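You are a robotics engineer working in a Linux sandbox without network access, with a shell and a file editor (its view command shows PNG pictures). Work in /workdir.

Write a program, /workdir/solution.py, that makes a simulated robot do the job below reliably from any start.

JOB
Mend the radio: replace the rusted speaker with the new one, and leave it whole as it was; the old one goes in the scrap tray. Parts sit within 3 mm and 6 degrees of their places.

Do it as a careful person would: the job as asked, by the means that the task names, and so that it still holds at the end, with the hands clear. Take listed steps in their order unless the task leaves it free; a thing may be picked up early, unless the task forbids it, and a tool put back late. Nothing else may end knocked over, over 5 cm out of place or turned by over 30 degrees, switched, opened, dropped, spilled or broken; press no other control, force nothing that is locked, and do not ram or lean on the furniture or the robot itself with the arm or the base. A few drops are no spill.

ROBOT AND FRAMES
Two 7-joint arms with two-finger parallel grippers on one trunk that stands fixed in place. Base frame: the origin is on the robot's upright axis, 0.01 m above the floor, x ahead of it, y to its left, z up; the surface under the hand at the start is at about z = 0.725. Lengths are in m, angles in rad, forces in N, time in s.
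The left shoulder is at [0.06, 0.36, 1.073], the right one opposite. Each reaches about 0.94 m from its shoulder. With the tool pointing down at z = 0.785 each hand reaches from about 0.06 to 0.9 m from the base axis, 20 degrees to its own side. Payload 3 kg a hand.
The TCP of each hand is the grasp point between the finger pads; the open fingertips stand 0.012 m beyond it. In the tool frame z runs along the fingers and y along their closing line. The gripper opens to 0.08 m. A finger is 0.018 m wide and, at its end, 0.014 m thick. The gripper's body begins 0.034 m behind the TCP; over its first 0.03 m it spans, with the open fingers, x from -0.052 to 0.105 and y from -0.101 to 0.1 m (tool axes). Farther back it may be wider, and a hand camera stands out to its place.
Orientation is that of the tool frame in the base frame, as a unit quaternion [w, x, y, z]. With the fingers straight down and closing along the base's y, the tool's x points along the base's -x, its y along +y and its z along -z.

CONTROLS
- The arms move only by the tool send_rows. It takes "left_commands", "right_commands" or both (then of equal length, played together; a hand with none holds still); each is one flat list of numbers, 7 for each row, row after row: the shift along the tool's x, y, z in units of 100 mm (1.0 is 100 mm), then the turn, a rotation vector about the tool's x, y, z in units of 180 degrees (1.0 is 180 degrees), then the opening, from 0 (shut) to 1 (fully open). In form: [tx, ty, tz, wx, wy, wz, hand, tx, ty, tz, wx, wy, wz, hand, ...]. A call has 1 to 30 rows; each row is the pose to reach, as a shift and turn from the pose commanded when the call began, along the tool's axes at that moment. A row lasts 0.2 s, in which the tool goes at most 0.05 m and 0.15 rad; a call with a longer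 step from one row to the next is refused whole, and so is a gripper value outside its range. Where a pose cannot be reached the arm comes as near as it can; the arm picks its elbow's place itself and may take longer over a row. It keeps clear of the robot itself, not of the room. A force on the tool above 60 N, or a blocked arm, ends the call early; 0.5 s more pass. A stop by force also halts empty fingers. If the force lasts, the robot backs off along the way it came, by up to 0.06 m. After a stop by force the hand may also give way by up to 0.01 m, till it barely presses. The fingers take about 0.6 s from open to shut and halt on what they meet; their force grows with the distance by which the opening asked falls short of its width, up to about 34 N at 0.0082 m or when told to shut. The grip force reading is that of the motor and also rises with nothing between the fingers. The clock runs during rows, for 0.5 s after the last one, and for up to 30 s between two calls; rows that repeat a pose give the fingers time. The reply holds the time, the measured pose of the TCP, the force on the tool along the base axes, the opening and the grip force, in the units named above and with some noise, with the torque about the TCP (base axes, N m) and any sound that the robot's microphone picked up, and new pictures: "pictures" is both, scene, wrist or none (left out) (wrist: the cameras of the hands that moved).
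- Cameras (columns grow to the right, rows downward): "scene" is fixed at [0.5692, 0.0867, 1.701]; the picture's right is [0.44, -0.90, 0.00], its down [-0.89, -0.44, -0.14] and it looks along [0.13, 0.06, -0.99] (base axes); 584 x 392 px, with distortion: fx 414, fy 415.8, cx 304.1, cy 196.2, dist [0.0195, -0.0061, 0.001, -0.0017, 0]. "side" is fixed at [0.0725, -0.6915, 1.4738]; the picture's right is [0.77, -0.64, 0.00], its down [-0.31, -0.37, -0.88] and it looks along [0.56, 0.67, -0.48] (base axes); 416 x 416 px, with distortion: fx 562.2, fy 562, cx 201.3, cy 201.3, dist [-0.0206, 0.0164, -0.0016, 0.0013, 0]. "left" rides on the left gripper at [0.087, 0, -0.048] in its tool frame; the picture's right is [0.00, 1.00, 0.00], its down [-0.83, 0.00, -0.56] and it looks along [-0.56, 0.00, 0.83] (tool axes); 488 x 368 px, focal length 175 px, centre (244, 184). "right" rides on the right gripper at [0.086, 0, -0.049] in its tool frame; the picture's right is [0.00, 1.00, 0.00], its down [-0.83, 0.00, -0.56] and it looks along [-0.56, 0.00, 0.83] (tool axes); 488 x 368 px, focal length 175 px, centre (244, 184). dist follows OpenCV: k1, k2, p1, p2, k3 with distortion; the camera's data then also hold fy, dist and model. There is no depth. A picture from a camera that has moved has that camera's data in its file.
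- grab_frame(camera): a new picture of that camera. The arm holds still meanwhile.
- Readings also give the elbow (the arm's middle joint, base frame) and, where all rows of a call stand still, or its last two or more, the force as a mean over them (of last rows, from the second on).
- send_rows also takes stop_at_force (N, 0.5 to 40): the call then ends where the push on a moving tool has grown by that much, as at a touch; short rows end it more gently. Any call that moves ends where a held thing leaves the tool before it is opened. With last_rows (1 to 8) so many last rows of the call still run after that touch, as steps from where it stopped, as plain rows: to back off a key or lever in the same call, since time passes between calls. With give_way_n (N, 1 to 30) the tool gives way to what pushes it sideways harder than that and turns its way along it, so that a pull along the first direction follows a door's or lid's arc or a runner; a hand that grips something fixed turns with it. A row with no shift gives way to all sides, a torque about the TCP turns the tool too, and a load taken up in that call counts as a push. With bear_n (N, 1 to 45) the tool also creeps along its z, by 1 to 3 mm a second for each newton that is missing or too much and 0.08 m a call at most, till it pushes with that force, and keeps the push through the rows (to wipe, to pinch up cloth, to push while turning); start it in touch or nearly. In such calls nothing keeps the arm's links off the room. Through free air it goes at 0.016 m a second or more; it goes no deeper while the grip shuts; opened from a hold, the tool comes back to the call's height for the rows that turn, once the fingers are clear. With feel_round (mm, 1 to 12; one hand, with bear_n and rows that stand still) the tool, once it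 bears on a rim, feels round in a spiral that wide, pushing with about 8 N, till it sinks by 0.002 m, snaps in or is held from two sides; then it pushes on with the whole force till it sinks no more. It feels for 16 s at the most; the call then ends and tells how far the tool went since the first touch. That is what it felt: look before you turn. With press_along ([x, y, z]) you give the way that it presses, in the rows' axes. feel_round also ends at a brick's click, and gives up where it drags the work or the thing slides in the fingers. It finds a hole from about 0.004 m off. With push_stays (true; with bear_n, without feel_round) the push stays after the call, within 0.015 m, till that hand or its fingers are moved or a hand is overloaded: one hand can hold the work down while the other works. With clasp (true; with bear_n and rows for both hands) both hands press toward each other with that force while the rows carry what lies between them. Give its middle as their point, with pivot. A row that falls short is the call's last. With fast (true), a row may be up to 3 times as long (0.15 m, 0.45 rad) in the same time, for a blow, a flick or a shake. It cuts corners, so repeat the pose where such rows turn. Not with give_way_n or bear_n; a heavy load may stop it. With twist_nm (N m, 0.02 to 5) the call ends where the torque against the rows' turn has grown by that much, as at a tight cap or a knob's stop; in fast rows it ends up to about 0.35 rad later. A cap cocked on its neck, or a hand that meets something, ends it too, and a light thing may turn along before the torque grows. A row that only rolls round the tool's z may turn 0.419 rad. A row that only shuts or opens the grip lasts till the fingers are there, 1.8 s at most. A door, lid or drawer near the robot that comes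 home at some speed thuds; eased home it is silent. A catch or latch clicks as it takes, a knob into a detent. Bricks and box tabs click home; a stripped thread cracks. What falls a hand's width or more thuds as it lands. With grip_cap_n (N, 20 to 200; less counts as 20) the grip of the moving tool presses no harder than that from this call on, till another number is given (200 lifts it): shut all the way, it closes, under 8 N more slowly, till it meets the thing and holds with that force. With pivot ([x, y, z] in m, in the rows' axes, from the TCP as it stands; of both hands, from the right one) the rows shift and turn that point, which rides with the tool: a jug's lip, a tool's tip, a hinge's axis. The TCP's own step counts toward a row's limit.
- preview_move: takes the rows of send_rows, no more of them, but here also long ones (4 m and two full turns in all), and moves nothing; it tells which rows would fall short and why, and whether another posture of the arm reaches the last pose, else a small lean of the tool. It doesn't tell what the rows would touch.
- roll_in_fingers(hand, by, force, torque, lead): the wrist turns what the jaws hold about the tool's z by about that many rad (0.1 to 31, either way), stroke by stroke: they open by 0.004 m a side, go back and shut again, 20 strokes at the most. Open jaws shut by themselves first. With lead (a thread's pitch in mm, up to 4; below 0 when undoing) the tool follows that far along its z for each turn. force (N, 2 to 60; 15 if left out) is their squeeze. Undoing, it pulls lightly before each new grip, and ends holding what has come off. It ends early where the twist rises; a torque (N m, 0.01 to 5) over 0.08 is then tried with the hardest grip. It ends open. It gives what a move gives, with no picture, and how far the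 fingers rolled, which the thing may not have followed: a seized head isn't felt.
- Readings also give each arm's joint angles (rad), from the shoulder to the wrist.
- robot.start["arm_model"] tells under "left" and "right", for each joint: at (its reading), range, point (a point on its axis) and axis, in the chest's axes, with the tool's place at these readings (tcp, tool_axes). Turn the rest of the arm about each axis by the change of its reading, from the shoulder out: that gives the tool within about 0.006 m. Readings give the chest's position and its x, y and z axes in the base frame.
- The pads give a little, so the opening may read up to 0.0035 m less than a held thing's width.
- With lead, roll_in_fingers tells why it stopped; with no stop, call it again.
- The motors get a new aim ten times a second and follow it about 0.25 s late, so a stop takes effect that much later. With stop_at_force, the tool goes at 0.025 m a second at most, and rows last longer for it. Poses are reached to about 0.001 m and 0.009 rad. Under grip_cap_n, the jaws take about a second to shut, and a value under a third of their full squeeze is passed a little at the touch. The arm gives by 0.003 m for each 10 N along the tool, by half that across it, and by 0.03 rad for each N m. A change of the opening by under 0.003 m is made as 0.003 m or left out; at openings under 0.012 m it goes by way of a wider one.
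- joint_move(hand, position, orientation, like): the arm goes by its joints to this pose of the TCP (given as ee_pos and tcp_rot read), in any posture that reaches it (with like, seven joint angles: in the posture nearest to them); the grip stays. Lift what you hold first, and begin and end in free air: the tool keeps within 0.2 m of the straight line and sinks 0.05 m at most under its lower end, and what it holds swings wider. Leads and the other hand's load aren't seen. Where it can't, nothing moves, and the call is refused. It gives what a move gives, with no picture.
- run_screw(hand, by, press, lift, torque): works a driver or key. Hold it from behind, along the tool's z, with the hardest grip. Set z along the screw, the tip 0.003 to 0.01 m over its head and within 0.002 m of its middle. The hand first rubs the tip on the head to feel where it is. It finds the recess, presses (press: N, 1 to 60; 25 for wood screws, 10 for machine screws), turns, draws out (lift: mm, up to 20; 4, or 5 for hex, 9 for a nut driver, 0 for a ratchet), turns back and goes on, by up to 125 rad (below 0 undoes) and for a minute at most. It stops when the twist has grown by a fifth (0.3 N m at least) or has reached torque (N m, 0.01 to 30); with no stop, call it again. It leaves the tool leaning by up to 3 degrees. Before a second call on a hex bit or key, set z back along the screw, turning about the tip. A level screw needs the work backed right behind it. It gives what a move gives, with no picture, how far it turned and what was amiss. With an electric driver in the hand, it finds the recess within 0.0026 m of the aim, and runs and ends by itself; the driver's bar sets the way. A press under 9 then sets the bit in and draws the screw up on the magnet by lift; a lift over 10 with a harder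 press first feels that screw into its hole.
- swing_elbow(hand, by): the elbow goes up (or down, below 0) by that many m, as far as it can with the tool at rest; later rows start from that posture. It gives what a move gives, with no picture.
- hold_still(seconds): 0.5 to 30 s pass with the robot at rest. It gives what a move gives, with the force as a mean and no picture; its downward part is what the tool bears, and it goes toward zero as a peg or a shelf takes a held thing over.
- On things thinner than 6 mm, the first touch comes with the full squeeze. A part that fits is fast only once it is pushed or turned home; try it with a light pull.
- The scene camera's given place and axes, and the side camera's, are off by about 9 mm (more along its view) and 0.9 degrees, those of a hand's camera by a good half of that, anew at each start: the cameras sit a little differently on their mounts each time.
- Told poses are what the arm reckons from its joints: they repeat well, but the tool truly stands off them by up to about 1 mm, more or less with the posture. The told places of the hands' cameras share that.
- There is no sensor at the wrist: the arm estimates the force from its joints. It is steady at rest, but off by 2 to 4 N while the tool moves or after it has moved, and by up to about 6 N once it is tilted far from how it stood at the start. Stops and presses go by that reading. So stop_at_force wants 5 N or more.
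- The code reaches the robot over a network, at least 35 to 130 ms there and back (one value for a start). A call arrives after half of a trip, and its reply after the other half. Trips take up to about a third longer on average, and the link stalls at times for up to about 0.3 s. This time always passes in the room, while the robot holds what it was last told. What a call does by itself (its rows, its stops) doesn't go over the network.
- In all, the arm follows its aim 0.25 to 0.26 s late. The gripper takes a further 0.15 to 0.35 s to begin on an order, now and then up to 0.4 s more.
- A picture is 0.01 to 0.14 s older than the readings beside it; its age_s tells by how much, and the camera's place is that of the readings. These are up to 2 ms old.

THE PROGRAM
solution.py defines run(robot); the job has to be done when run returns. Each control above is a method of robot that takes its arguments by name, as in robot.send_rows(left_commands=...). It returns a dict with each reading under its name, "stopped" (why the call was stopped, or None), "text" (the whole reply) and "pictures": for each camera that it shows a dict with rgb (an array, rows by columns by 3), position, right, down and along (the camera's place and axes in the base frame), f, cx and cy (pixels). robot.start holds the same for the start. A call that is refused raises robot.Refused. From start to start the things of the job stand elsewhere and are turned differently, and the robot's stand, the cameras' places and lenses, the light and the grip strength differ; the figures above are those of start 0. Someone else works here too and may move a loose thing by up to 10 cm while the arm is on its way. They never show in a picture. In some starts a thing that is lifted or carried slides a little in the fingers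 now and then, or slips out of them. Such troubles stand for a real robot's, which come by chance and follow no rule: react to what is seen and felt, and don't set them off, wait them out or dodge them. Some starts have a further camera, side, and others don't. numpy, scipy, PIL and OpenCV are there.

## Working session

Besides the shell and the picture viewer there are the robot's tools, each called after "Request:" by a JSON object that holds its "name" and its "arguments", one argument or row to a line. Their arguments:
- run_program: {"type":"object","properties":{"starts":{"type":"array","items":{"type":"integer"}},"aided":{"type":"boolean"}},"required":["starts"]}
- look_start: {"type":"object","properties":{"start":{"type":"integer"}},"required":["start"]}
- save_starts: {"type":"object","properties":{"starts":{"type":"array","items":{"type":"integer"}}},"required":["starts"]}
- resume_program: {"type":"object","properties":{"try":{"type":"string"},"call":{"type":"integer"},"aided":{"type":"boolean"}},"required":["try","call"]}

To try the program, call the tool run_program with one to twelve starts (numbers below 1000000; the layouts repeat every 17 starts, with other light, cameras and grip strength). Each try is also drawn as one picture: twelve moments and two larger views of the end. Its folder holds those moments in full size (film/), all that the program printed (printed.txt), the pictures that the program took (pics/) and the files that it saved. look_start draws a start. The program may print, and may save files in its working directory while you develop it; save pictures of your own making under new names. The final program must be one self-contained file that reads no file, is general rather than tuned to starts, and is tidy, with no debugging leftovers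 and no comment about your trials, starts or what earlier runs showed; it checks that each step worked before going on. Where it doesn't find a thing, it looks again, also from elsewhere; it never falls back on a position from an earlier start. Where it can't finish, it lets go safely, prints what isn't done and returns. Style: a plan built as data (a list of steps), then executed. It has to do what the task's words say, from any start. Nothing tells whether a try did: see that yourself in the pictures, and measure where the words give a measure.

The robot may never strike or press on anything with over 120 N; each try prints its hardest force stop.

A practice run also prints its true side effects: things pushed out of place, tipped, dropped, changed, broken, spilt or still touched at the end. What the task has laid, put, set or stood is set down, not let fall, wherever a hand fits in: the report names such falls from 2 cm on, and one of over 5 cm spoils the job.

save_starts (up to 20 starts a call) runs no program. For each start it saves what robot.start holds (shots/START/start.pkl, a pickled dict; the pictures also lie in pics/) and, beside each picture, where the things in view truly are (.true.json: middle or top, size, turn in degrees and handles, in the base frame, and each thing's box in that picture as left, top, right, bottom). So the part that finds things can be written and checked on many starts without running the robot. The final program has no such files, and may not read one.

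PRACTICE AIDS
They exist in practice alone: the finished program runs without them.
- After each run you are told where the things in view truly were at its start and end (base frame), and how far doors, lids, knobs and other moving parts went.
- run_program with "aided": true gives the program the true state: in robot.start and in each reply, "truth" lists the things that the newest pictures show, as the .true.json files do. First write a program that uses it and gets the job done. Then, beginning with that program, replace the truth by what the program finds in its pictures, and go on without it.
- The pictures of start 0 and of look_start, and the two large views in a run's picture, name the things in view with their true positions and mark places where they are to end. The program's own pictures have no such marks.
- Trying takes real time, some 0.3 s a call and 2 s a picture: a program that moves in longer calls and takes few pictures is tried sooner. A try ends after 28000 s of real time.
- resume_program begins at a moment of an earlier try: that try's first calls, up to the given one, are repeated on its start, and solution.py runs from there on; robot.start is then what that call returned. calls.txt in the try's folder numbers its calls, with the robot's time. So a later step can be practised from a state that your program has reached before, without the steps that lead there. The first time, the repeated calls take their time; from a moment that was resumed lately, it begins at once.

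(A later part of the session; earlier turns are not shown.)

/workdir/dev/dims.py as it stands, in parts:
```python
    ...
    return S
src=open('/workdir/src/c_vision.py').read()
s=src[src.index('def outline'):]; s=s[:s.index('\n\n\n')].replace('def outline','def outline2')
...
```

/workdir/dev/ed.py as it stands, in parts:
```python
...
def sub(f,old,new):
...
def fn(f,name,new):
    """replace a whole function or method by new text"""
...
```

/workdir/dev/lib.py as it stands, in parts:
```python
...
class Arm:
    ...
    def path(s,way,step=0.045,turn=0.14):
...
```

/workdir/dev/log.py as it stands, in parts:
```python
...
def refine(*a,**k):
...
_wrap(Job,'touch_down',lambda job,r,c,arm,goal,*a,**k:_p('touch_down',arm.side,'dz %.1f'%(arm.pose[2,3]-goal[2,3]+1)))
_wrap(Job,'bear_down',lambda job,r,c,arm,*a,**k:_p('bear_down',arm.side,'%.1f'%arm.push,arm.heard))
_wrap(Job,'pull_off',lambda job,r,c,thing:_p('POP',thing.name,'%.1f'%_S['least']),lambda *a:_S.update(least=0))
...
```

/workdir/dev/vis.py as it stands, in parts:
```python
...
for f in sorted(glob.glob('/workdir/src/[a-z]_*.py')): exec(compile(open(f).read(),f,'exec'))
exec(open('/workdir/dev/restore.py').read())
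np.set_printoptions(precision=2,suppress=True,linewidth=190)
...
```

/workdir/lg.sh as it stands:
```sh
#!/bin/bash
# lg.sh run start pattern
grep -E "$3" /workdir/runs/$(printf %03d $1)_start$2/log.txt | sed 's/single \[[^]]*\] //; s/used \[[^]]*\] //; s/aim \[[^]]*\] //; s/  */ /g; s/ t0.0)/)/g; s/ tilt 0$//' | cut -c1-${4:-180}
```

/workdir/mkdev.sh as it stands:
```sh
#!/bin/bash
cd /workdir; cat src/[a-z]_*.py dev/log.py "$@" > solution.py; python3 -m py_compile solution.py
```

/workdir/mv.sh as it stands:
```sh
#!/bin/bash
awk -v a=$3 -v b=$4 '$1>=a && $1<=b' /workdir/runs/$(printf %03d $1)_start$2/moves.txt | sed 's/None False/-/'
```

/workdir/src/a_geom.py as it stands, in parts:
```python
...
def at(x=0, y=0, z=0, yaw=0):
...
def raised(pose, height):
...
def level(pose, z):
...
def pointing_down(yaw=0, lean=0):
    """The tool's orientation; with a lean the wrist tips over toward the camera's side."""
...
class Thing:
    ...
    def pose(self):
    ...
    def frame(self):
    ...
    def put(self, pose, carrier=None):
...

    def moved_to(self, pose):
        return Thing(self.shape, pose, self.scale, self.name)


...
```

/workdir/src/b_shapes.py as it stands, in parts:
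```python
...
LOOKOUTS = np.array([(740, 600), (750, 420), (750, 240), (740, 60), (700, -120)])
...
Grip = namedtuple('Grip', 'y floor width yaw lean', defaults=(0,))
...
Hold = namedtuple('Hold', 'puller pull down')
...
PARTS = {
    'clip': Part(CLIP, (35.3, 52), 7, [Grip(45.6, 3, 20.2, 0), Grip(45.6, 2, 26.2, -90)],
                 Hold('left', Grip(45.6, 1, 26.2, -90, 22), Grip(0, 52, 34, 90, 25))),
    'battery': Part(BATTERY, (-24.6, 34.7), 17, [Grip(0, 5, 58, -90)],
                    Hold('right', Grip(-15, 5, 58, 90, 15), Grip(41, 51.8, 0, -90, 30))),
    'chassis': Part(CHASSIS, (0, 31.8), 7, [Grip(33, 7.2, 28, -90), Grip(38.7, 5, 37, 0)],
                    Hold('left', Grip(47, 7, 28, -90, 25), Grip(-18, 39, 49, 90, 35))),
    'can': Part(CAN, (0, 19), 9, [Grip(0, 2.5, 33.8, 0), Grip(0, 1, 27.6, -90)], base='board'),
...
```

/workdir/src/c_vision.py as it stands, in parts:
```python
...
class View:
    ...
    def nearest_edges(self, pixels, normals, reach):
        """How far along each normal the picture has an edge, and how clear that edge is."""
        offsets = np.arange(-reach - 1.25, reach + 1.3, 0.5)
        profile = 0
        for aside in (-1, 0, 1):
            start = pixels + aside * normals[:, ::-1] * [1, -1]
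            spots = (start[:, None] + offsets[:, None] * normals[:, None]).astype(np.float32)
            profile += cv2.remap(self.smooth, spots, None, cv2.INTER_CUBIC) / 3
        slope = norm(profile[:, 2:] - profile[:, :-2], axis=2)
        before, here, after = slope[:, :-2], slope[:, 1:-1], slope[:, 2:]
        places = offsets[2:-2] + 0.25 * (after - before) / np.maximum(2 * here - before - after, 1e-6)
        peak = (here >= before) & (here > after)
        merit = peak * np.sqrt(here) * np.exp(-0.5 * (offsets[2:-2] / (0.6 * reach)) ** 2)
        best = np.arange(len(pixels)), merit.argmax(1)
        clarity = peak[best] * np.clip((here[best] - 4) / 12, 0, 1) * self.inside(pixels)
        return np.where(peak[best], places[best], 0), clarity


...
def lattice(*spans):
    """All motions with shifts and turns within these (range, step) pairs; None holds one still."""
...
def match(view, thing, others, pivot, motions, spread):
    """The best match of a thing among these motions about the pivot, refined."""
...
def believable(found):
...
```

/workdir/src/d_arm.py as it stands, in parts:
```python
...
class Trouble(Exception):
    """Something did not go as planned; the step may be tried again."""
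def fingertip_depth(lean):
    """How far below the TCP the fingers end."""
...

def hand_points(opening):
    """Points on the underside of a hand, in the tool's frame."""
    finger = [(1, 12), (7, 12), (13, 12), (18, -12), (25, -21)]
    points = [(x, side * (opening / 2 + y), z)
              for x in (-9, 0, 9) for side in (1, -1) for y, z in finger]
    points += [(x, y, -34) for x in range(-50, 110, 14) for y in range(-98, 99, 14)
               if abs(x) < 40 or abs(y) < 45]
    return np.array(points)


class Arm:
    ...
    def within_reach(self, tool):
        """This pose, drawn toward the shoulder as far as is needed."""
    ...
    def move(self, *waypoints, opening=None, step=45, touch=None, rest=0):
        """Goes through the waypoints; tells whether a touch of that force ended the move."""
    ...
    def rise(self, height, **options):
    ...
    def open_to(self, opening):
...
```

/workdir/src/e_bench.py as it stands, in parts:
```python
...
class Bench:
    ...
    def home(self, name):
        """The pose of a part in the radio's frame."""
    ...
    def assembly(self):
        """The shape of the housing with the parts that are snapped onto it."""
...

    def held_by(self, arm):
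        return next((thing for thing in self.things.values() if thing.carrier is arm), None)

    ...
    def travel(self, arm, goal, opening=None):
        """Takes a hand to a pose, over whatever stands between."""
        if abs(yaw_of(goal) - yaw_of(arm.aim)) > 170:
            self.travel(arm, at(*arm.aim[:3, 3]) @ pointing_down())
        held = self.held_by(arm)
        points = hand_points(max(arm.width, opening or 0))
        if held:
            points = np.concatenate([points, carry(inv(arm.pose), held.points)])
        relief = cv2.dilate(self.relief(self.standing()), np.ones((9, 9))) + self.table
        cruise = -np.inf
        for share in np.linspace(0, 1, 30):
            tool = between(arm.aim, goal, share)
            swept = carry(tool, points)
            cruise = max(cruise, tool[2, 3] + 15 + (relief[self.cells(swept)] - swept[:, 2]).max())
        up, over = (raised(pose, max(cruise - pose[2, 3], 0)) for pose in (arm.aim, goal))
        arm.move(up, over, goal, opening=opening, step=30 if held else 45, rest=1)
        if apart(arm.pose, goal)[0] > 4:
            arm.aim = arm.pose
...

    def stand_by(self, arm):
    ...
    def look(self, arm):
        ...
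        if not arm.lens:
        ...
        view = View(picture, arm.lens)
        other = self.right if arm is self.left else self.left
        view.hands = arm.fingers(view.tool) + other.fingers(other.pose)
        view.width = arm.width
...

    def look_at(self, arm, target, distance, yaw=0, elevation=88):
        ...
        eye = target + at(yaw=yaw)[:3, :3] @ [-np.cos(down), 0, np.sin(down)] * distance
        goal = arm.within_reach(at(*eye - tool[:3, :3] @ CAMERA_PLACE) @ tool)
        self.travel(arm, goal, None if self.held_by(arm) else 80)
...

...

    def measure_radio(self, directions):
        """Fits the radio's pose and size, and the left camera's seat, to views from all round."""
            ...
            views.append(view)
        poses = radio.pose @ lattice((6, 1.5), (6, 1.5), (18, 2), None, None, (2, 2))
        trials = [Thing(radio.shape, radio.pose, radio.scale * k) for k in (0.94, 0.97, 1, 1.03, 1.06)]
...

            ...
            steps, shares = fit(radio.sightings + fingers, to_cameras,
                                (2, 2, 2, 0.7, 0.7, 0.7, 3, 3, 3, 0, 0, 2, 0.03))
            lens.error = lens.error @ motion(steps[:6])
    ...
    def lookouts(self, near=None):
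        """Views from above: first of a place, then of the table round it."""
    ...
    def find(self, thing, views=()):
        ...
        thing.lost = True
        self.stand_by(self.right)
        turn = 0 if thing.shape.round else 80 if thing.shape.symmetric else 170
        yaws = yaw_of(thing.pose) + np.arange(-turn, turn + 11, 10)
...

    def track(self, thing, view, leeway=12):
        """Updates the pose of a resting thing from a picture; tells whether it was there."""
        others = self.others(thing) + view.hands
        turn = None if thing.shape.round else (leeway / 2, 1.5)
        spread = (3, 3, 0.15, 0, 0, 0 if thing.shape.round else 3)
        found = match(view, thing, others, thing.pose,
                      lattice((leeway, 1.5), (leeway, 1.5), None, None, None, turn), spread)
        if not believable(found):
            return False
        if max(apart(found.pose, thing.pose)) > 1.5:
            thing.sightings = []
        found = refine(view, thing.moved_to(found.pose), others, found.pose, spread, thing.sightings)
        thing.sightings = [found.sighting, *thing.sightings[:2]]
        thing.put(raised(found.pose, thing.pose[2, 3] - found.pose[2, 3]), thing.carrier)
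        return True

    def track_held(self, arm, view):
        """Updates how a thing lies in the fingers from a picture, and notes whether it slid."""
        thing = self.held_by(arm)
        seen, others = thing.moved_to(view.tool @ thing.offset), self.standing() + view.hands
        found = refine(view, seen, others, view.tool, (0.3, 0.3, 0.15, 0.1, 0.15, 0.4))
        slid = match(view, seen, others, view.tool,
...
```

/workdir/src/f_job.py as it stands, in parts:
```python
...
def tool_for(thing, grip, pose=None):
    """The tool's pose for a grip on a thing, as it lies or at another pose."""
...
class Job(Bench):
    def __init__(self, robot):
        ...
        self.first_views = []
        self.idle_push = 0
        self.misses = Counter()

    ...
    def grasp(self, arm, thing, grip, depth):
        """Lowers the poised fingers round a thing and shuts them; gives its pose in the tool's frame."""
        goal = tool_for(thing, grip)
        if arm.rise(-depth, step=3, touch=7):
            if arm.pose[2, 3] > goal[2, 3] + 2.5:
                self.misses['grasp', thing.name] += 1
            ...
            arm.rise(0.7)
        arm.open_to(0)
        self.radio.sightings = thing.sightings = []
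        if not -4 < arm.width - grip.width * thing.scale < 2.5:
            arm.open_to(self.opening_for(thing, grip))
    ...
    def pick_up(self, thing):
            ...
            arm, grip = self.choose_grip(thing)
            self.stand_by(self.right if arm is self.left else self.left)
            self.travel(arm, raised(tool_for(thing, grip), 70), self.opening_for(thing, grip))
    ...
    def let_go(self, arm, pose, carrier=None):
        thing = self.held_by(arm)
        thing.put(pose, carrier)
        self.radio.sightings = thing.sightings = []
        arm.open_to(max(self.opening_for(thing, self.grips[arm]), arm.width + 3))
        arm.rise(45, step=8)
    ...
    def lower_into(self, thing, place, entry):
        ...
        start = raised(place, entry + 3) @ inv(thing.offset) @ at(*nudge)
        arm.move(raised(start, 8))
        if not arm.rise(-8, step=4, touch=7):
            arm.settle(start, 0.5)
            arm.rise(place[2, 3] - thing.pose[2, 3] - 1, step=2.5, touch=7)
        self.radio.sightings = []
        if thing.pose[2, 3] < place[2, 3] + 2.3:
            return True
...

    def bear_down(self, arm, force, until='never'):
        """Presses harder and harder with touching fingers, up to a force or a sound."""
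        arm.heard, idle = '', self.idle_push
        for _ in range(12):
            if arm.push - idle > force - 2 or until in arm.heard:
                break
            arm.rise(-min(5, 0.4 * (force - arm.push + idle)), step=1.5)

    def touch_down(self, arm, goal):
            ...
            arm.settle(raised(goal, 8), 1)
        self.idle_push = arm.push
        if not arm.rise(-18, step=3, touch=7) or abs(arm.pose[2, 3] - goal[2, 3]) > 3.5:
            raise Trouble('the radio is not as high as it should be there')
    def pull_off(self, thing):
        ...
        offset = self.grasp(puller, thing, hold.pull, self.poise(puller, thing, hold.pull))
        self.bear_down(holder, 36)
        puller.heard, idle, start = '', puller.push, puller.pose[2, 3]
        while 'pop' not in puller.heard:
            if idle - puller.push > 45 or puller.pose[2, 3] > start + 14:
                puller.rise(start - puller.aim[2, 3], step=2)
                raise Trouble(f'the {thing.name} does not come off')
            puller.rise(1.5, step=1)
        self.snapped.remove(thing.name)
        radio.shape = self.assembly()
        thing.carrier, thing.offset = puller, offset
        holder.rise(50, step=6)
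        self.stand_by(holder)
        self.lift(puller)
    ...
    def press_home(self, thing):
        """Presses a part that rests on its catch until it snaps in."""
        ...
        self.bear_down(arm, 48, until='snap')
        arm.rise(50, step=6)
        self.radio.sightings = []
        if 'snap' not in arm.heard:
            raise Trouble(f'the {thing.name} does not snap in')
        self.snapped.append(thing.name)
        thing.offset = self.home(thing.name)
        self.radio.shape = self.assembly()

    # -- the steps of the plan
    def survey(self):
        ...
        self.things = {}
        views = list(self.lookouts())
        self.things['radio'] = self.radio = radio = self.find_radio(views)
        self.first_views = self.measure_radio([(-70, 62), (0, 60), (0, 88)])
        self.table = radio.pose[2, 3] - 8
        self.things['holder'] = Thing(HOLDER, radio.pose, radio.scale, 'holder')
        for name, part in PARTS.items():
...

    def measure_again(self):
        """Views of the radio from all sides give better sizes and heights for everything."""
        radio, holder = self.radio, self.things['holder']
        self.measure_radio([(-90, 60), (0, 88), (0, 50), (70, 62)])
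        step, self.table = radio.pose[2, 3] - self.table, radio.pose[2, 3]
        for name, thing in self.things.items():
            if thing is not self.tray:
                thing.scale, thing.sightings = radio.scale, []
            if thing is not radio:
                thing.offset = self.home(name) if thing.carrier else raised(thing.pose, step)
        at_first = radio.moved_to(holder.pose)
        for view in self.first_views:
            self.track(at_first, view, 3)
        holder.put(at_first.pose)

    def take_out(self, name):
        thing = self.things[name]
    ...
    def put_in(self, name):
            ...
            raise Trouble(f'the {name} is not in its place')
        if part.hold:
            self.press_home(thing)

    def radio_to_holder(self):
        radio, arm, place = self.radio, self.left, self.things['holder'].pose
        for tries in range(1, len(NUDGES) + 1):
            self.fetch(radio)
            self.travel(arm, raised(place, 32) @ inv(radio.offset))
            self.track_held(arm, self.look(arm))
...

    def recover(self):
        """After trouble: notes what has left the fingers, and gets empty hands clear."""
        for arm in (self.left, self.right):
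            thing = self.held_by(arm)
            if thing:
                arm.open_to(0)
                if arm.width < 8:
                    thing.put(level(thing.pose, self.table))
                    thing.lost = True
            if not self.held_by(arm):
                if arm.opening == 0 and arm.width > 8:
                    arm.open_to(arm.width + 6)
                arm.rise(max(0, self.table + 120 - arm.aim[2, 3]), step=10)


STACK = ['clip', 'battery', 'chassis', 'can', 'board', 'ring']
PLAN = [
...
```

```bash
cd /workdir && cat > tmp/e.py <<'E'
import sys; sys.path.insert(0,'/workdir/dev')
from ed import *
sub('b_shapes',"Hold('left', Grip(45.6, 1, 26.2, -90, 22), Grip(0, 52, 34, 90, 25))","Hold('left', Grip(46, 1, 26.2, -90, 34), Grip(38, 38.4, 49, 90, 27))")
sub('b_shapes',"Hold('right', Grip(-15, 5, 58, 90, 15), Grip(41, 51.8, 0, -90, 30))","Hold('right', Grip(28, 5, 58, 90, 35), Grip(35, 51.8, 0, -90, 40))")
sub('b_shapes',"Hold('left', Grip(47, 7, 28, -90, 25), Grip(-18, 39, 49, 90, 35))","Hold('left', Grip(49, 7, 28, -90, 34), Grip(13, 38.4, 49, 90, 36))")
fn('d_arm','hand_points','''
def hand_points(opening):
    """Points on the underside of a hand, in the tool's frame."""
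    finger = [(1, 12), (7, 12), (13, 12), (18, -12), (25, -21)]
    points = [(x, side * (opening / 2 + y), z)
              for x in (-9, 0, 9) for side in (1, -1) for y, z in finger]
    points += [(x, y, np.interp(x, (-50, -36, 45, 105), (-43, -34, -34, -55)))
               for x in range(-50, 110, 14) for y in range(-98, 99, 14) if abs(x) < 40 or abs(y) < 45]
    return np.array(points)
''')
sub('c_vision','''        offsets = np.arange(-reach - 1.25''','''        if not len(pixels):
            return np.zeros((2, 0))
        offsets = np.arange(-reach - 1.25''')
# bench
sub('e_bench','''        goal = arm.within_reach(at(*eye''','''        self.stand_by(self.other(arm))
        goal = arm.within_reach(at(*eye''')
sub('e_bench','''        other = self.right if arm is self.left else self.left
''','''        other = self.other(arm)
''')
sub('e_bench','''    def held_by(self, arm):''','''    def other(self, arm):
        return self.right if arm is self.left else self.left

    def held_by(self, arm):''')
sub('e_bench','''        self.stand_by(self.right)
        turn = 0''','''        turn = 0''')
sub('e_bench','''    def measure_radio(self, directions):''','''    def measure_table(self):
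        """Finds the table's height by touching a bare place of it."""
        arm = self.left
        room = self.CELL * cv2.distanceTransform(np.uint8(self.bare), cv2.DIST_L2, 5)
        merit = np.minimum(room, 80) - 0.1 * norm(self.AREA - LOOKOUTS.mean(0) + (80, 0), axis=2)
        x, y = self.AREA.reshape(-1, 2)[merit.argmax()]
        above = at(x, y, self.table + 45) @ pointing_down()
        arm.move(raised(above, 150), raised(above, 50), opening=0)
        if arm.move(above, step=5, touch=9) or not arm.rise(-60, step=4, touch=7):
            raise Trouble('the table is not where it seemed')
        self.table = arm.pose[2, 3] - fingertip_depth(0)
        arm.rise(150)

    def measure_radio(self, directions):''')
sub('e_bench',"lattice((6, 1.5), (6, 1.5), (18, 2), None, None, (2, 2))","lattice((9, 1), (9, 1), None, None, None, (3, 1.5))")
sub('e_bench',"(2, 2, 2, 0.7, 0.7, 0.7, 3, 3, 3, 0, 0, 2, 0.03)","(2, 2, 2, 0.7, 0.7, 0.7, 3, 3, 0, 0, 0, 2, 0.03)")
fn('e_bench','track','''
    def track(self, thing, view, leeway=12):
        """Updates the pose of a resting thing from a picture; tells whether it was there."""
        others = self.others(thing) + view.hands
        turn = None if thing.shape.round else (leeway / 2, 1.5)
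        spread = (3, 3, 0.15, 0, 0, 0 if thing.shape.round else 3)
        found = match(view, thing, others, thing.pose,
                      lattice((leeway, 1.5), (leeway, 1.5), None, None, None, turn), spread)
        if thing.sightings:
            unmoved = refine(view, thing, others, thing.pose, spread, thing.sightings)
            if believable(unmoved) and unmoved.edges > found.edges - 0.2:
                found = unmoved
            else:
                thing.sightings = []
        if not believable(found):
            return False
        found = refine(view, thing.moved_to(found.pose), others, found.pose, spread, thing.sightings)
        thing.sightings = [found.sighting, *thing.sightings[:2]]
        thing.put(raised(found.pose, thing.pose[2, 3] - found.pose[2, 3]), thing.carrier)
        return True
''')
# job
sub('f_job',"self.stand_by(self.right if arm is self.left else self.left)","self.stand_by(self.other(arm))")
sub('f_job','''        arm.open_to(0)
        self.radio.sightings = thing.sightings = []
''','''        arm.open_to(0)
''')
sub('f_job','''        goal = tool_for(thing, grip)
        if arm.rise(-depth''','''        goal = tool_for(thing, grip)
        thing.touch()
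        if arm.rise(-depth''')
sub('f_job','''        thing.put(pose, carrier)
        self.radio.sightings = thing.sightings = []
''','''        thing.put(pose, carrier)
        thing.touch()
''')
sub('a_geom','''    def moved_to(self, pose):''','''    def touch(self):
        """Forgets the earlier pictures of it and of what it lies in."""
        self.sightings = []
        if isinstance(self.carrier, Thing):
            self.carrier.touch()

    def moved_to(self, pose):''')
sub('f_job','''        self.radio.sightings = []
        if thing.pose[2, 3] < place[2, 3] + 2.3:''','''        self.radio.touch()
        if thing.pose[2, 3] < place[2, 3] + 2.3 or 'snap' in arm.heard:''')
sub('f_job','''        arm.move(raised(start, 8))
''','''        arm.move(raised(start, 8))
        arm.heard = ''
''')
fn('f_job','bear_down','''
    def bear_down(self, arm, force, until='never'):
        """Presses harder and harder with touching fingers, up to a force or a sound."""
        for _ in range(12):
            if arm.push > force - 3 or until in arm.heard:
                break
            arm.rise(-min(5, 0.35 * (force - arm.push)), step=1.5)
''')
sub('f_job','''        self.idle_push = arm.push
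''','')
sub('f_job','''        self.idle_push = 0
''','')
sub('f_job',"abs(arm.pose[2, 3] - goal[2, 3]) > 3.5","abs(arm.pose[2, 3] - goal[2, 3]) > 4")
sub('f_job','''        self.bear_down(holder, 36)
        puller.heard, idle, start = '', puller.push, puller.pose[2, 3]
        while 'pop' not in puller.heard:
            if idle - puller.push > 45 or puller.pose[2, 3] > start + 14:
                puller.rise(start - puller.aim[2, 3], step=2)
                raise Trouble(f'the {thing.name} does not come off')
            puller.rise(1.5, step=1)
        self.snapped.remove(thing.name)
        radio.shape = self.assembly()
        thing.carrier, thing.offset = puller, offset
        holder.rise(50, step=6)
''','''        puller.heard = holder.heard = ''
        idle, start = puller.push, puller.pose[2, 3]
        while 'pop' not in puller.heard + holder.heard:
            pull = idle - puller.push
            if pull > 48 or puller.pose[2, 3] > start + 8:
                puller.rise(start - puller.aim[2, 3], step=2)
                raise Trouble(f'the {thing.name} does not come off')
            self.bear_down(holder, min(1.6 * pull + 18, 56))
            puller.rise(2.5, step=1.3)
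        self.snapped.remove(thing.name)
        radio.shape = self.assembly()
        thing.carrier, thing.offset = puller, offset
        puller.rise(puller.pose[2, 3] - puller.aim[2, 3], step=4)
        holder.rise(holder.pose[2, 3] - holder.aim[2, 3] + 30, step=6)
''')
sub('f_job','''        arm.rise(50, step=6)
        self.radio.sightings = []
        if 'snap' not in arm.heard:
            raise Trouble(f'the {thing.name} does not snap in')
        self.snapped.append(thing.name)
        thing.offset = self.home(thing.name)
        self.radio.shape = self.assembly()
''','''        arm.rise(50, step=6)
        thing.touch()
''')
sub('f_job','''        if part.hold:
            self.press_home(thing)
''','''        if part.hold:
            if 'snap' not in arm.heard:
                self.press_home(thing)
            if 'snap' not in arm.heard:
                raise Trouble(f'the {name} does not snap in')
            self.snapped.append(name)
            thing.offset, radio.shape = self.home(name), self.assembly()
''')
sub('f_job','''        views = list(self.lookouts())
''','''        views = list(self.lookouts())
        self.measure_table()
''')
sub('f_job','''        self.table = radio.pose[2, 3] - 8
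''','')
fn('f_job','measure_again','''
    def measure_again(self):
        """Views of the radio from all sides give a better size for it and its parts."""
        radio, holder = self.radio, self.things['holder']
        self.measure_radio([(-90, 60), (0, 88), (0, 50), (70, 62)])
        for name in PARTS:
            thing = self.things[name]
            thing.scale, thing.sightings = radio.scale, []
            if thing.carrier:
                thing.offset = self.home(name)
        at_first = radio.moved_to(holder.pose)
        for view in self.first_views:
            self.track(at_first, view, 3)
        holder.scale = radio.scale
        holder.put(at_first.pose)
''')
fn('f_job','recover','''
    def recover(self):
        """After trouble: notes what has left the fingers, and gets empty hands clear."""
        for arm in (self.left, self.right):
            thing = self.held_by(arm)
            if thing:
                arm.open_to(0)
                if arm.width < 8:
                    thing.put(level(thing.pose, self.table))
                    thing.lost = True
            elif arm.opening == 0 and arm.width > 1:
                arm.open_to(arm.width + 6)
        for arm in (self.left, self.right):
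            if not self.held_by(arm):
                arm.rise(max(0, self.table + 140 - arm.aim[2, 3]), step=10)
''')
E
python3 tmp/e.py && sed -i "s/_wrap(Job,'bear_down'.*/_wrap(Job,'bear_down',lambda job,r,c,arm,*a,**k:k and _p('bear_down',arm.side,'%.1f'%arm.push,arm.heard))\n_wrap(Bench,'measure_table',lambda job,r,c:_p('TABLE %.1f'%job.table,_f(job.left.pose),[t['foot_top_z'][0] for k,t in _S['truth'].items() if k=='new speaker']))/" dev/log.py && ./mkdev.sh
```

```text
(no output)
```

Request:
{"name": "run_program", "arguments": {
  "starts": [102,105,106,114],
  "aided": true
}}

```text
start 102: the program ran to its end; ended at 714 s after 487 calls; force stops 0; side effects: none; picture: runs/028_start102/film.png
truly, at the start (base frame, m): new speaker middle [0.674, 0.047, 0.732], turned -121.0 degrees; radio chassis middle [0.806, 0.1, 0.772], turned -100.0 degrees; flat battery pack middle [0.802, 0.077, 0.774], turned -100.0 degrees; belt clip middle [0.813, 0.133, 0.787], turned -100.0 degrees; scrap tray top [0.748, 0.334, 0.729], turned -100.0 degrees; scrap tray middle [0.748, 0.334, 0.736], turned -100.0 degrees; log book middle [0.546, -0.35, 0.734], turned -96.0 degrees
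truly, at the end (base frame, m): new speaker middle [0.802, 0.072, 0.742], turned -122.0 degrees; radio chassis middle [0.806, 0.1, 0.772], turned -100.0 degrees; flat battery pack middle [0.802, 0.077, 0.773], turned -100.0 degrees; belt clip middle [0.811, 0.133, 0.787], turned -101.0 degrees; rusted speaker middle [0.748, 0.335, 0.735], turned -90.0 degrees; scrap tray top [0.75, 0.334, 0.729], turned -100.0 degrees; log book middle [0.546, -0.35, 0.734], turned -96.0 degrees; yellow t-shirt middle [0.709, -0.511, 0.73], its own corners (two of the hem, then the upper outer ends) [[0.967, -0.276, 0.727], [0.876, -0.765, 0.727], [0.52, -0.85, 0.728], [0.908, -0.246, 0.728]], the middle of its top edge [0.824, -0.622, 0.731], 61% lying open; scrap tray middle [0.75, 0.334, 0.736], turned -100.0 degrees
[456] lower_into radio False touch at [ 1.2  -0.32 13.92 -0.06 -0.15  0.23]
[487] The radio is mended.
calls 487 pics 110 sim 714 real 646

start 105: the program ran to its end; ended at 845 s after 590 calls; force stops 0; side effects: none; picture: runs/028_start105/film.png
truly, at the start (base frame, m): new speaker middle [0.706, -0.091, 0.734], turned -126.0 degrees; radio chassis middle [0.815, 0.115, 0.776], turned -98.0 degrees; flat battery pack middle [0.811, 0.091, 0.778], turned -98.0 degrees; belt clip middle [0.82, 0.15, 0.793], turned -98.0 degrees; scrap tray top [0.748, 0.347, 0.732], turned -98.0 degrees; log book middle [0.57, -0.344, 0.737], turned -94.0 degrees; scrap tray middle [0.748, 0.347, 0.739], turned -98.0 degrees; radio housing middle [0.821, 0.167, 0.765], turned -98.0 degrees
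truly, at the end (base frame, m): new speaker middle [0.811, 0.086, 0.745], turned -134.0 degrees; radio chassis middle [0.815, 0.115, 0.776], turned -98.0 degrees; flat battery pack middle [0.812, 0.091, 0.778], turned -98.0 degrees; belt clip middle [0.82, 0.149, 0.793], turned -98.0 degrees; rusted speaker middle [0.766, 0.343, 0.738], turned -95.0 degrees; scrap tray top [0.748, 0.347, 0.732], turned -98.0 degrees; log book middle [0.57, -0.344, 0.737], turned -94.0 degrees; scrap tray middle [0.748, 0.347, 0.739], turned -98.0 degrees; yellow t-shirt middle [0.739, -0.499, 0.732], its own corners (two of the hem, then the upper outer ends) [[0.989, -0.254, 0.729], [0.916, -0.747, 0.729], [0.563, -0.845, 0.73], [0.928, -0.227, 0.73]], the middle of its top edge [0.859, -0.605, 0.734], 61% lying open
[214] still v44 board False e0.37 c0.67 TRUE d[-0.1  0.3 -0.7] yaw+0.4 tilt 0
[222] still v46 board False e0.40 c0.75 TRUE d[-0.3  0.3 -0.7] yaw+0.3 tilt 0
[420] put in chassis: the radio is not to be seen
[436] put in chassis: the radio is not to be seen
[468] still v108 battery False e0.01 c0.02 TRUE d[43.2 31.5 -0.2] yaw+2.6 tilt 0
[590] The radio is mended.
calls 590 pics 131 sim 845 real 752

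start 106: the program ran to its end; ended at 250 s after 175 calls; force stops 0; side effects: mend case was pushed out of place; mend battery is still touched; picture: runs/028_start106/film.png
truly, at the start (base frame, m): new speaker middle [0.659, 0.029, 0.749], turned -80.0 degrees; radio chassis middle [0.808, 0.168, 0.793], turned -96.0 degrees; flat battery pack middle [0.805, 0.143, 0.794], turned -96.0 degrees; belt clip middle [0.811, 0.203, 0.809], turned -96.0 degrees; scrap tray top [0.73, 0.397, 0.747], turned -96.0 degrees; scrap tray middle [0.73, 0.397, 0.754], turned -96.0 degrees
truly, at the end (base frame, m): new speaker middle [0.653, 0.312, 0.749], turned -80.0 degrees; radio chassis middle [0.702, 0.109, 0.784], turned -90.0 degrees; flat battery pack middle [0.646, -0.032, 0.786], turned -96.0 degrees; belt clip middle [0.644, 0.426, 0.749], turned -96.0 degrees; scrap tray top [0.73, 0.397, 0.747], turned -96.0 degrees; radio housing middle [0.7, 0.163, 0.772], turned -90.0 degrees; log book middle [0.584, -0.302, 0.751], turned -92.0 degrees; scrap tray middle [0.73, 0.397, 0.754], turned -96.0 degrees
[152] take out battery: something lies where the battery was to go
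[159] take out battery: something lies where the battery was to go
[166] take out battery: something lies where the battery was to go
[173] take out battery: something lies where the battery was to go
[175] Not done: take out battery, take out chassis, take out can, take out board, take out ring, scrap old speaker, put in new speaker, put in ring, put in 
calls 175 pics 36 sim 250 real 256

start 114: the program ran to its end; ended at 464 s after 292 calls; force stops 4, the hardest at 62 N; side effects: mend case was pushed out of place; picture: runs/028_start114/film.png
truly, at the start (base frame, m): new speaker middle [0.651, 0.037, 0.742], turned -125.0 degrees; radio chassis middle [0.79, 0.207, 0.787], turned -92.0 degrees; flat battery pack middle [0.789, 0.181, 0.789], turned -92.0 degrees; belt clip middle [0.791, 0.245, 0.805], turned -92.0 degrees; scrap tray top [0.698, 0.431, 0.739], turned -92.0 degrees; log book middle [0.599, -0.277, 0.744], turned -88.0 degrees; scrap tray middle [0.698, 0.431, 0.746], turned -92.0 degrees
truly, at the end (base frame, m): new speaker middle [0.652, 0.32, 0.742], turned -125.0 degrees; circuit board middle [0.683, 0.119, 0.759], turned -90.0 degrees; radio chassis middle [0.684, 0.12, 0.78], turned -89.0 degrees; flat battery pack middle [0.715, -0.051, 0.744], turned -92.0 degrees; belt clip middle [0.59, 0.321, 0.742], turned -92.0 degrees; scrap tray top [0.698, 0.431, 0.739], turned -92.0 degrees; radio housing middle [0.683, 0.176, 0.766], turned -90.0 degrees; radio service leaflet middle [0.966, 0.214, 0.863], turned -101.0 degrees; scrap tray middle [0.698, 0.431, 0.746], turned -92.0 degrees; log book middle [0.599, -0.277, 0.744], turned -88.0 degrees
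[135] take out battery: something lies where the battery was to go
[142] take out battery: something lies where the battery was to go
[182] take out chassis: stopped in row 2 (right hand): the force on the tool passed its limit at 62 N (the readings are from after the stop); the commanded 
[217] take out chassis: stopped in row 2 (right hand): the force on the tool passed its limit at 60 N (the readings are from after the stop); the commanded 
[253] take out chassis: stopped in row 2 (right hand): the force on the tool passed its limit at 60 N (the readings are from after the stop); the commanded 
[289] take out chassis: stopped in row 2 (right hand): the force on the tool passed its limit at 62 N (the readings are from after the stop); the commanded 
[292] Not done: take out chassis, take out can, take out board, take out ring, scrap old speaker, put in new speaker, put in ring, put in board, put in can,
calls 292 pics 39 sim 464 real 567
```

```bash
cd /workdir && for s in 102 105 106 114; do echo == $s; ./lg.sh 28 $s 'TABLE| radio \(.* s |POP|touch_down|bear|PLACES'; done; ./mv.sh 28 114 160 186
```

```text
== 102
 17 TABLE 726.2 (652.3 228.0 887.3 y-0.3 t0.1) [0.725]
 25 radio (806.9 100.3 733.3 y-10.5) s 0.9378 lens [ 2.88 0.79 0.93 0.51 -0.15 0.27] TRUE d[ 0.8 0.7 -0. ] yaw-0.5
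 25 PLACES radio(692.0 96.0 726.2 y-10.5) battery(596.0 -16.0 726.2 y-10.5)
 65 radio (692.5 96.8 726.2 y-10.6) s 0.9352 lens [ 3.41 0.74 1.01 0.48 -0.41 0.36] TRUE d[0.4 0. 0.8] yaw-0.6
 72 touch_down right dz -0.9
 85 POP clip -1.6
 99 touch_down left dz -0.9
 125 POP battery -33.3
 140 touch_down right dz -0.8
 163 POP chassis -17.2
 366 touch_down left dz 1.0
 369 bear_down left 25.5 heard: snap
 394 touch_down left dz 0.9
 398 bear_down left 35.5 heard: snap
== 105
 17 TABLE 727.3 (651.7 231.9 888.7 y0.2) [0.728]
 25 radio (814.7 115.7 736.6 y-8.4) s 0.9786 lens [-3.25 0.73 3.46 0.23 0.1 0.88] TRUE d[-0. 0.5 0.4] yaw-0.4
 25 PLACES radio(700.0 88.0 727.3 y-8.4) battery(620.0 -40.0 727.3 y-8.4)
 68 radio (699.3 86.3 727.3 y-8.3) s 0.9836 lens [-3.35 1.31 3.04 0.65 0.09 0.83] TRUE d[-0.4 0.4 -0.7] yaw-0.3
 77 touch_down right dz 0.8
 98 POP clip -9.9
 113 touch_down left dz -0.6
 138 POP battery -26.2
 153 touch_down right dz 0.6
 180 POP chassis -26.4
 455 touch_down left dz 0.9
 460 bear_down left 40.9 heard: snap
 520 touch_down left dz 0.8
 525 bear_down left 41.6 heard: snap
 555 touch_down left dz 1.3
 560 bear_down left 41.0 heard: snap
== 106
 17 TABLE 742.2 (656.1 240.5 904.1 y-0.0 t0.2) [0.742]
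 25 radio (806.1 168.3 755.8 y-6.1) s 0.9823 lens [ 2.79 -0.98 -0.62 -0.9 -0.46 -0.12] TRUE d[-1.7 -0.5 4.8] yaw-0.1
 25 PLACES radio(684.0 112.0 742.2 y-6.1) battery(620.0 -64.0 742.2 y-6.1)
 65 radio (683.2 108.4 742.2 y-6.2) s 1.0102 lens [ 2.35 1.07 -1.85 0.51 -0.2 -0.14] TRUE d[-0.4 1. 0. ] yaw-0.2
 74 touch_down right dz 0.5
 101 POP clip -22.1
 119 touch_down left dz -0.4
 147 POP battery -30.8
== 114
 17 TABLE 735.7 (655.8 240.0 897.8 y-0.1 t0.2) [0.735]
 25 radio (790.1 207.7 749.9 y-2.5) s 1.0164 lens [ 5.85 -0.82 -2.24 -1.55 -1.11 0.12] TRUE d[ 0.1 -1.1 4.9] yaw-0.5
 25 PLACES radio(676.0 120.0 735.7 y-2.5) battery(620.0 -64.0 735.7 y-2.5)
 65 radio (676.6 115.5 735.7 y-1.5) s 1.0517 lens [ 3.55 1.69 -3.5 0.08 -0.21 -0.34] TRUE d[-0.4 0.6 0.7] yaw+0.5
 72 touch_down right dz 0.6
 92 POP clip -11.2
 106 touch_down left dz -0.7
 130 POP battery -22.2
 159 touch_down right dz 0.5
 194 touch_down right dz 0.6
 229 touch_down right dz 0.3
 265 touch_down right dz 0.6
160 left poise 1 - aim (679.5 166.6 832.5 y-91.6 t34.0) pose (679.7 165.6 832.5 y-92.2 t34.3) push 1.0 w 44.0
161 left poise 5 9 False aim (679.5 166.6 809.2 y-91.6 t34.0) pose (680.3 165.7 808.4 y-92.2 t34.3) push 0.3 w 44.0
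162 left settle 1 - aim (679.0 167.1 809.5 y-91.4 t33.8) pose (678.9 165.8 810.0 y-92.2 t34.3) push 0.9 w 44.0
163 left settle 1 - aim (679.3 167.5 809.1 y-91.1 t33.7) pose (680.1 166.7 809.3 y-91.6 t34.3) push 0.2 w 44.0
164 left rise 6 7 False aim (679.3 167.5 792.5 y-91.1 t33.7) pose (679.9 165.8 792.6 y-91.5 t33.8) push -0.5 w 44.0
165 left open_to 2 - aim (679.3 167.5 792.5 y-91.1 t33.7) pose (679.7 165.9 792.7 y-91.7 t33.8) push -0.8 w 29.2
166 right rise 4 - aim (678.4 130.7 786.6 y88.4 t36.0) pose (678.6 129.8 791.1 y88.6 t36.1) push 6.9 w 51.9
167 right rise 3 - aim (678.4 130.7 782.7 y88.4 t36.0) pose (678.6 129.7 790.8 y88.6 t36.2) push 12.1 w 51.9
168 right rise 2 - aim (678.4 130.7 780.6 y88.4 t36.0) pose (678.6 129.7 790.6 y88.6 t36.3) push 15.6 w 51.9
169 left rise 2 - aim (679.3 167.5 795.0 y-91.1 t33.7) pose (679.8 165.9 792.8 y-91.6 t33.7) push -5.3 w 29.2
170 right rise 3 - aim (678.4 130.7 777.3 y88.4 t36.0) pose (678.7 129.8 790.3 y88.6 t36.3) push 21.3 w 51.9
171 right rise 1 - aim (678.4 130.7 775.9 y88.4 t36.0) pose (678.9 129.9 790.1 y88.6 t36.3) push 24.6 w 51.9
172 left rise 2 - aim (679.3 167.5 797.5 y-91.1 t33.7) pose (679.9 166.1 792.8 y-91.5 t33.7) push -12.9 w 29.2
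173 right rise 3 - aim (678.4 130.7 771.5 y88.4 t36.0) pose (679.0 130.1 789.7 y88.7 t36.4) push 31.9 w 51.9
174 right rise 2 - aim (678.4 130.7 769.5 y88.4 t36.0) pose (679.1 130.3 789.6 y88.7 t36.4) push 33.7 w 51.9
175 right rise 1 - aim (678.4 130.7 768.3 y88.4 t36.0) pose (679.4 130.5 789.3 y88.7 t36.4) push 37.3 w 51.9
176 left rise 2 - aim (679.3 167.5 800.0 y-91.1 t33.7) pose (680.2 166.6 792.7 y-91.4 t33.6) push -18.1 w 29.2
177 right rise 2 - aim (678.4 130.7 765.3 y88.4 t36.0) pose (679.7 130.9 789.1 y88.7 t36.5) push 40.2 w 51.9
178 right rise 2 - aim (678.4 130.7 763.4 y88.4 t36.0) pose (679.8 131.0 788.9 y88.8 t36.6) push 43.3 w 51.9
179 left rise 2 - aim (679.3 167.5 802.5 y-91.1 t33.7) pose (680.4 167.2 793.0 y-91.4 t33.6) push -25.5 w 29.2
180 right rise 3 - aim (678.4 130.7 759.0 y88.4 t36.0) pose (679.8 131.0 788.6 y88.9 t36.6) push 50.6 w 51.9
181 right rise 2 - aim (678.4 130.7 757.1 y88.4 t36.0) pose (679.8 131.1 788.5 y88.9 t36.7) push 54.2 w 51.9
183 left open_to 2 - aim (680.9 166.2 794.1 y-91.4 t33.8) pose (680.7 166.4 793.2 y-91.4 t33.9) push -0.5 w 35.4
184 left rise 9 - aim (680.9 166.2 875.7 y-91.4 t33.8) pose (680.4 167.2 875.1 y-91.3 t34.0) push -0.1 w 35.4
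185 right rise 12 - aim (678.4 130.7 875.7 y88.4 t36.0) pose (679.7 130.1 906.8 y88.9 t36.7) push -3.7 w 52.0
186 right stand_by 14 - aim (480.0 -400.0 955.7 y45.0 t0.0) pose (486.1 -403.9 979.5 y45.5 t1.1) push -2.7 w 52.0
```

```bash
cd /workdir && ./mv.sh 28 106 118 153; ./lg.sh 28 106 'held'; ./lg.sh 28 114 'held'
```

```text
118 left settle 1 - aim (701.9 143.9 819.1 y-90.2 t40.2) pose (702.6 144.3 818.5 y-90.1 t39.8) push 2.7 w 0.0
119 left rise 7 7 True aim (701.9 143.9 809.1 y-90.2 t40.2) pose (703.0 144.6 809.1 y-90.1 t39.8) push 2.4 w 0.0
120 right poise 1 - aim (702.1 113.1 838.3 y90.1 t35.0) pose (703.2 112.1 838.1 y89.8 t34.6) push 0.0 w 74.0
121 right poise 5 9 False aim (702.1 113.1 813.7 y90.1 t35.0) pose (703.1 111.8 813.2 y90.0 t34.7) push 0.1 w 74.0
122 right settle 1 - aim (701.6 113.8 814.0 y90.2 t35.1) pose (702.9 112.9 813.2 y89.8 t34.6) push 0.0 w 74.0
123 right settle 1 - aim (701.2 113.9 814.3 y90.3 t35.3) pose (702.9 112.9 813.2 y89.8 t34.6) push 0.0 w 74.0
124 right settle 1 - aim (700.7 114.0 814.5 y90.5 t35.5) pose (702.1 113.0 813.7 y90.3 t35.2) push -0.1 w 74.0
125 right rise 6 7 False aim (700.7 114.0 799.1 y90.5 t35.5) pose (702.6 113.1 798.5 y90.3 t35.2) push -1.5 w 74.0
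126 right open_to 2 - aim (700.7 114.0 799.1 y90.5 t35.5) pose (702.1 113.1 798.6 y90.3 t35.2) push -1.6 w 57.5
127 left rise 4 - aim (701.9 143.9 804.1 y-90.2 t40.2) pose (703.2 144.5 808.9 y-90.0 t39.9) push 13.5 w 0.0
128 left rise 2 - aim (701.9 143.9 802.5 y-90.2 t40.2) pose (703.1 144.5 808.9 y-90.1 t39.9) push 15.1 w 0.0
129 right rise 2 - aim (700.7 114.0 801.6 y90.5 t35.5) pose (702.4 113.0 798.6 y90.2 t35.2) push -4.6 w 57.5
130 left rise 2 - aim (701.9 143.9 799.8 y-90.2 t40.2) pose (703.1 144.5 808.9 y-90.1 t39.9) push 21.9 w 0.0
131 right rise 2 - aim (700.7 114.0 804.1 y90.5 t35.5) pose (702.2 112.8 798.6 y90.2 t35.2) push -9.9 w 57.5
132 left rise 3 - aim (701.9 143.9 796.5 y-90.2 t40.2) pose (703.0 144.2 808.9 y-90.3 t39.9) push 29.1 w 0.0
133 right rise 2 - aim (700.7 114.0 806.6 y90.5 t35.5) pose (702.2 112.7 798.6 y90.1 t35.2) push -13.5 w 57.5
134 left rise 2 - aim (701.9 143.9 793.8 y-90.2 t40.2) pose (703.1 144.1 808.8 y-90.3 t39.9) push 36.2 w 0.0
135 right rise 2 - aim (700.7 114.0 809.1 y90.5 t35.5) pose (702.2 112.2 798.8 y90.0 t35.2) push -18.6 w 57.5
136 left rise 3 - aim (701.9 143.9 790.6 y-90.2 t40.2) pose (702.9 143.8 808.8 y-90.3 t40.4) push 43.4 w 0.0
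137 right rise 2 - aim (700.7 114.0 811.6 y90.5 t35.5) pose (702.1 111.9 798.8 y90.0 t35.2) push -22.2 w 57.5
138 left rise 2 - aim (701.9 143.9 788.0 y-90.2 t40.2) pose (703.0 143.3 808.8 y-90.4 t40.3) push 50.5 w 0.0
139 right rise 2 - aim (700.7 114.0 814.1 y90.5 t35.5) pose (702.2 111.6 798.6 y90.0 t35.2) push -27.5 w 57.5
140 left rise 2 - aim (701.9 143.9 786.0 y-90.2 t40.2) pose (703.1 143.2 808.7 y-90.4 t40.3) push 55.1 w 0.0
141 right rise 2 - aim (700.7 114.0 816.6 y90.5 t35.5) pose (702.1 111.2 798.6 y89.9 t35.1) push -30.8 w 57.5
142 right rise 2 - aim (700.7 114.0 819.1 y90.5 t35.5) pose (702.4 114.0 818.2 y90.4 t35.3) push -1.9 w 57.5
143 right rise 1 - aim (700.7 114.0 818.2 y90.5 t35.5) pose (702.5 114.1 817.9 y90.4 t35.3) push -1.9 w 57.5
144 left rise 9 - aim (701.9 143.9 838.7 y-90.2 t40.2) pose (702.1 144.5 838.3 y-89.9 t40.0) push 1.5 w 0.0
145 left stand_by 9 - aim (480.0 400.0 962.2 y-45.0 t0.0) pose (478.3 399.3 961.9 y-44.5 t0.2) push 1.7 w 0.0
146 right rise 5 - aim (700.7 114.0 834.2 y90.5 t35.5) pose (702.5 113.6 833.5 y90.3 t35.3) push -0.9 w 57.5
148 right travel 10 - aim (623.3 -33.4 790.2 y84.1 t29.5) pose (624.1 -33.5 789.9 y83.7 t29.2) push -1.2 w 57.5
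150 right set_down 1 - aim (623.4 -33.3 780.2 y84.1 t29.5) pose (624.6 -34.2 780.1 y83.7 t29.2) push -1.0 w 57.5
151 right rise 8 7 True aim (623.4 -33.3 764.9 y84.1 t29.5) pose (624.4 -33.5 764.9 y83.7 t29.2) push 0.6 w 57.5
152 right rise 1 - aim (623.4 -33.3 794.9 y84.1 t29.5) pose (623.7 -33.7 794.9 y83.8 t29.1) push -2.0 w 57.5
153 right open_to 2 - aim (623.4 -33.3 794.9 y84.1 t29.5) pose (623.8 -33.6 794.8 y83.7 t29.2) push -1.6 w 57.5
 34 held v14 new speaker wide [ 2.51 -0.16 -5.2 ] e0.74 c0.63 e0.88 c0.60 TRUE d[ 2.7 -0. -0.4] yaw+0.0
 36 held v15 new speaker wide [ 3.74 -1.22 -3.43] SLID e0.68 c0.66 e0.94 c0.63 TRUE d[-0.6 -0.2 0.8] yaw+0.0
 38 let_go new speaker (651.7 312.2 742.2 y-5.8) held at [ 0. 0. 2.11 -0.07 0. -0. ] push -0.1
 50 held v19 radio wide [ 3.21 3.27 -0.03] SLID e0.33 c0.25 e0.74 c0.27 TRUE d[0.1 2.7 1.4] yaw+0.3
 52 held v20 radio wide [-0.04 0.02 0.02] SLID e0.74 c0.53 e0.75 c0.53 TRUE d[-0.6 2.1 1.4] yaw+0.3
 54 let_go radio (684.7 112.7 742.2 y-5.7) held at [ 0. 0. 2.32 -0.02 -0.11 0. ] push -1.2
 101 held v27 clip wide [-2.31 2.95 12.13] e0.84 c-0.01 e0.56 c-0.04 TRUE d[-0.6 -0.4 -0.6] yaw+0.3
 103 held v28 clip wide [-1.87 2.14 4.41] e0.96 c0.19 e0.88 c0.13 TRUE d[-1. -1. -0.4] yaw+0.2
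 105 let_go clip (643.5 424.8 742.2 y-5.8) held at [0. 0. 0.25 0.03 0.01 0. ] push 2.6
 147 held v32 battery wide [-1.9 -8.53 -5.77] SLID e0.37 c0.73 e0.89 c0.81 TRUE d[ 0.5 -1.6 5.1] yaw+0.0 tilt 1
 149 held v33 battery wide [-2.95 -7.16 -6.46] SLID e0.76 c0.57 e0.54 c0.59 TRUE d[-0.5 -1.1 4.8] yaw+0.4 tilt 7
 156 held v34 battery wide [1.09 2.55 2.05] SLID e0.81 c0.69 e0.78 c0.73 TRUE d[ 0.4 -1.1 5. ] yaw+0.4 tilt 6
 163 held v35 battery wide [1.11 2.56 2.04] SLID e0.74 c0.83 e0.81 c0.86 TRUE d[-0.3 -1.4 5.5] yaw+0.4 tilt 6
 170 held v36 battery wide [-2.24 -7.65 -6.25] SLID e0.69 c0.82 e0.37 c0.58 TRUE d[ 0.3 -1.1 5.4] yaw+0.2 tilt 6
 34 held v14 new speaker wide [ 4.84 -1.47 -5.11] SLID e0.61 c0.74 e0.84 c0.64 TRUE d[0.1 0.6 0.4] yaw+0.0 tilt 1
 36 held v15 new speaker wide [ 0.27 -0.2 0.57] SLID e0.87 c0.16 e0.87 c0.16 TRUE d[-0.5 0.7 1.3] yaw+0.0 tilt 5
 38 let_go new speaker (652.3 320.3 735.7 y-2.7) held at [-0. 0. 2.54 -0.02 0.28 -0. ] push -1.2
 50 held v19 radio wide [ 3.82 2.56 -1.42] SLID e0.37 c0.56 e0.55 c0.61 TRUE d[0.7 1.8 1.5] yaw-0.2
 52 held v20 radio wide [0.07 0.45 3.64] SLID e0.28 c0.68 e0.72 c0.62 TRUE d[0.8 2.4 2.2] yaw-0.9 tilt 5
 54 let_go radio (675.7 119.5 735.7 y-3.0) held at [ 0. -0. 3.96 -1.1 0.22 -0. ] push -3.3
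 92 held v27 clip wide [ 0.07 -0.54 0.64] e0.96 c0.34 e0.96 c0.31 TRUE d[ 0.5 -0. -0.1] yaw+0.4
 94 held v28 clip wide [-4.69 6.87 17.38] e0.96 c0.78 e0.24 c0.31 TRUE d[-0.2 0.2 0.4] yaw+0.4
 96 let_go clip (589.3 320.3 735.7 y-1.4) held at [ 0. 0. 0.17 0.1 -0.32 -0. ] push 0.9
 130 held v31 battery wide [ -4.96 6.02 -11.96] e0.26 c0.71 e0.08 c0.72 TRUE d[ 0.3 -0. 0.2] yaw+0.6
 132 held v32 battery wide [-12.01 -9.61 -11.94] SLID e0.04 c0.71 e0.37 c0.56 TRUE d[0.7 6.8 8.2] yaw+0.6
 139 held v33 battery wide [-12.07 -10.87 -17.69] SLID e0.33 c0.55 e0.12 c0.44 TRUE d[0.8 8.2 7.3] yaw+0.4 tilt 12
 146 held v34 battery wide [10.8 7.2 11.99] SLID e0.34 c0.38 e0.69 c0.22 TRUE d[0.4 2.5 1.2] yaw+0.5 tilt 12
 148 let_go battery (716.6 -48.2 735.7 y-1.4) held at [-0. 0. 1.26 -0.1 0.23 -0. ] push -2.8
```

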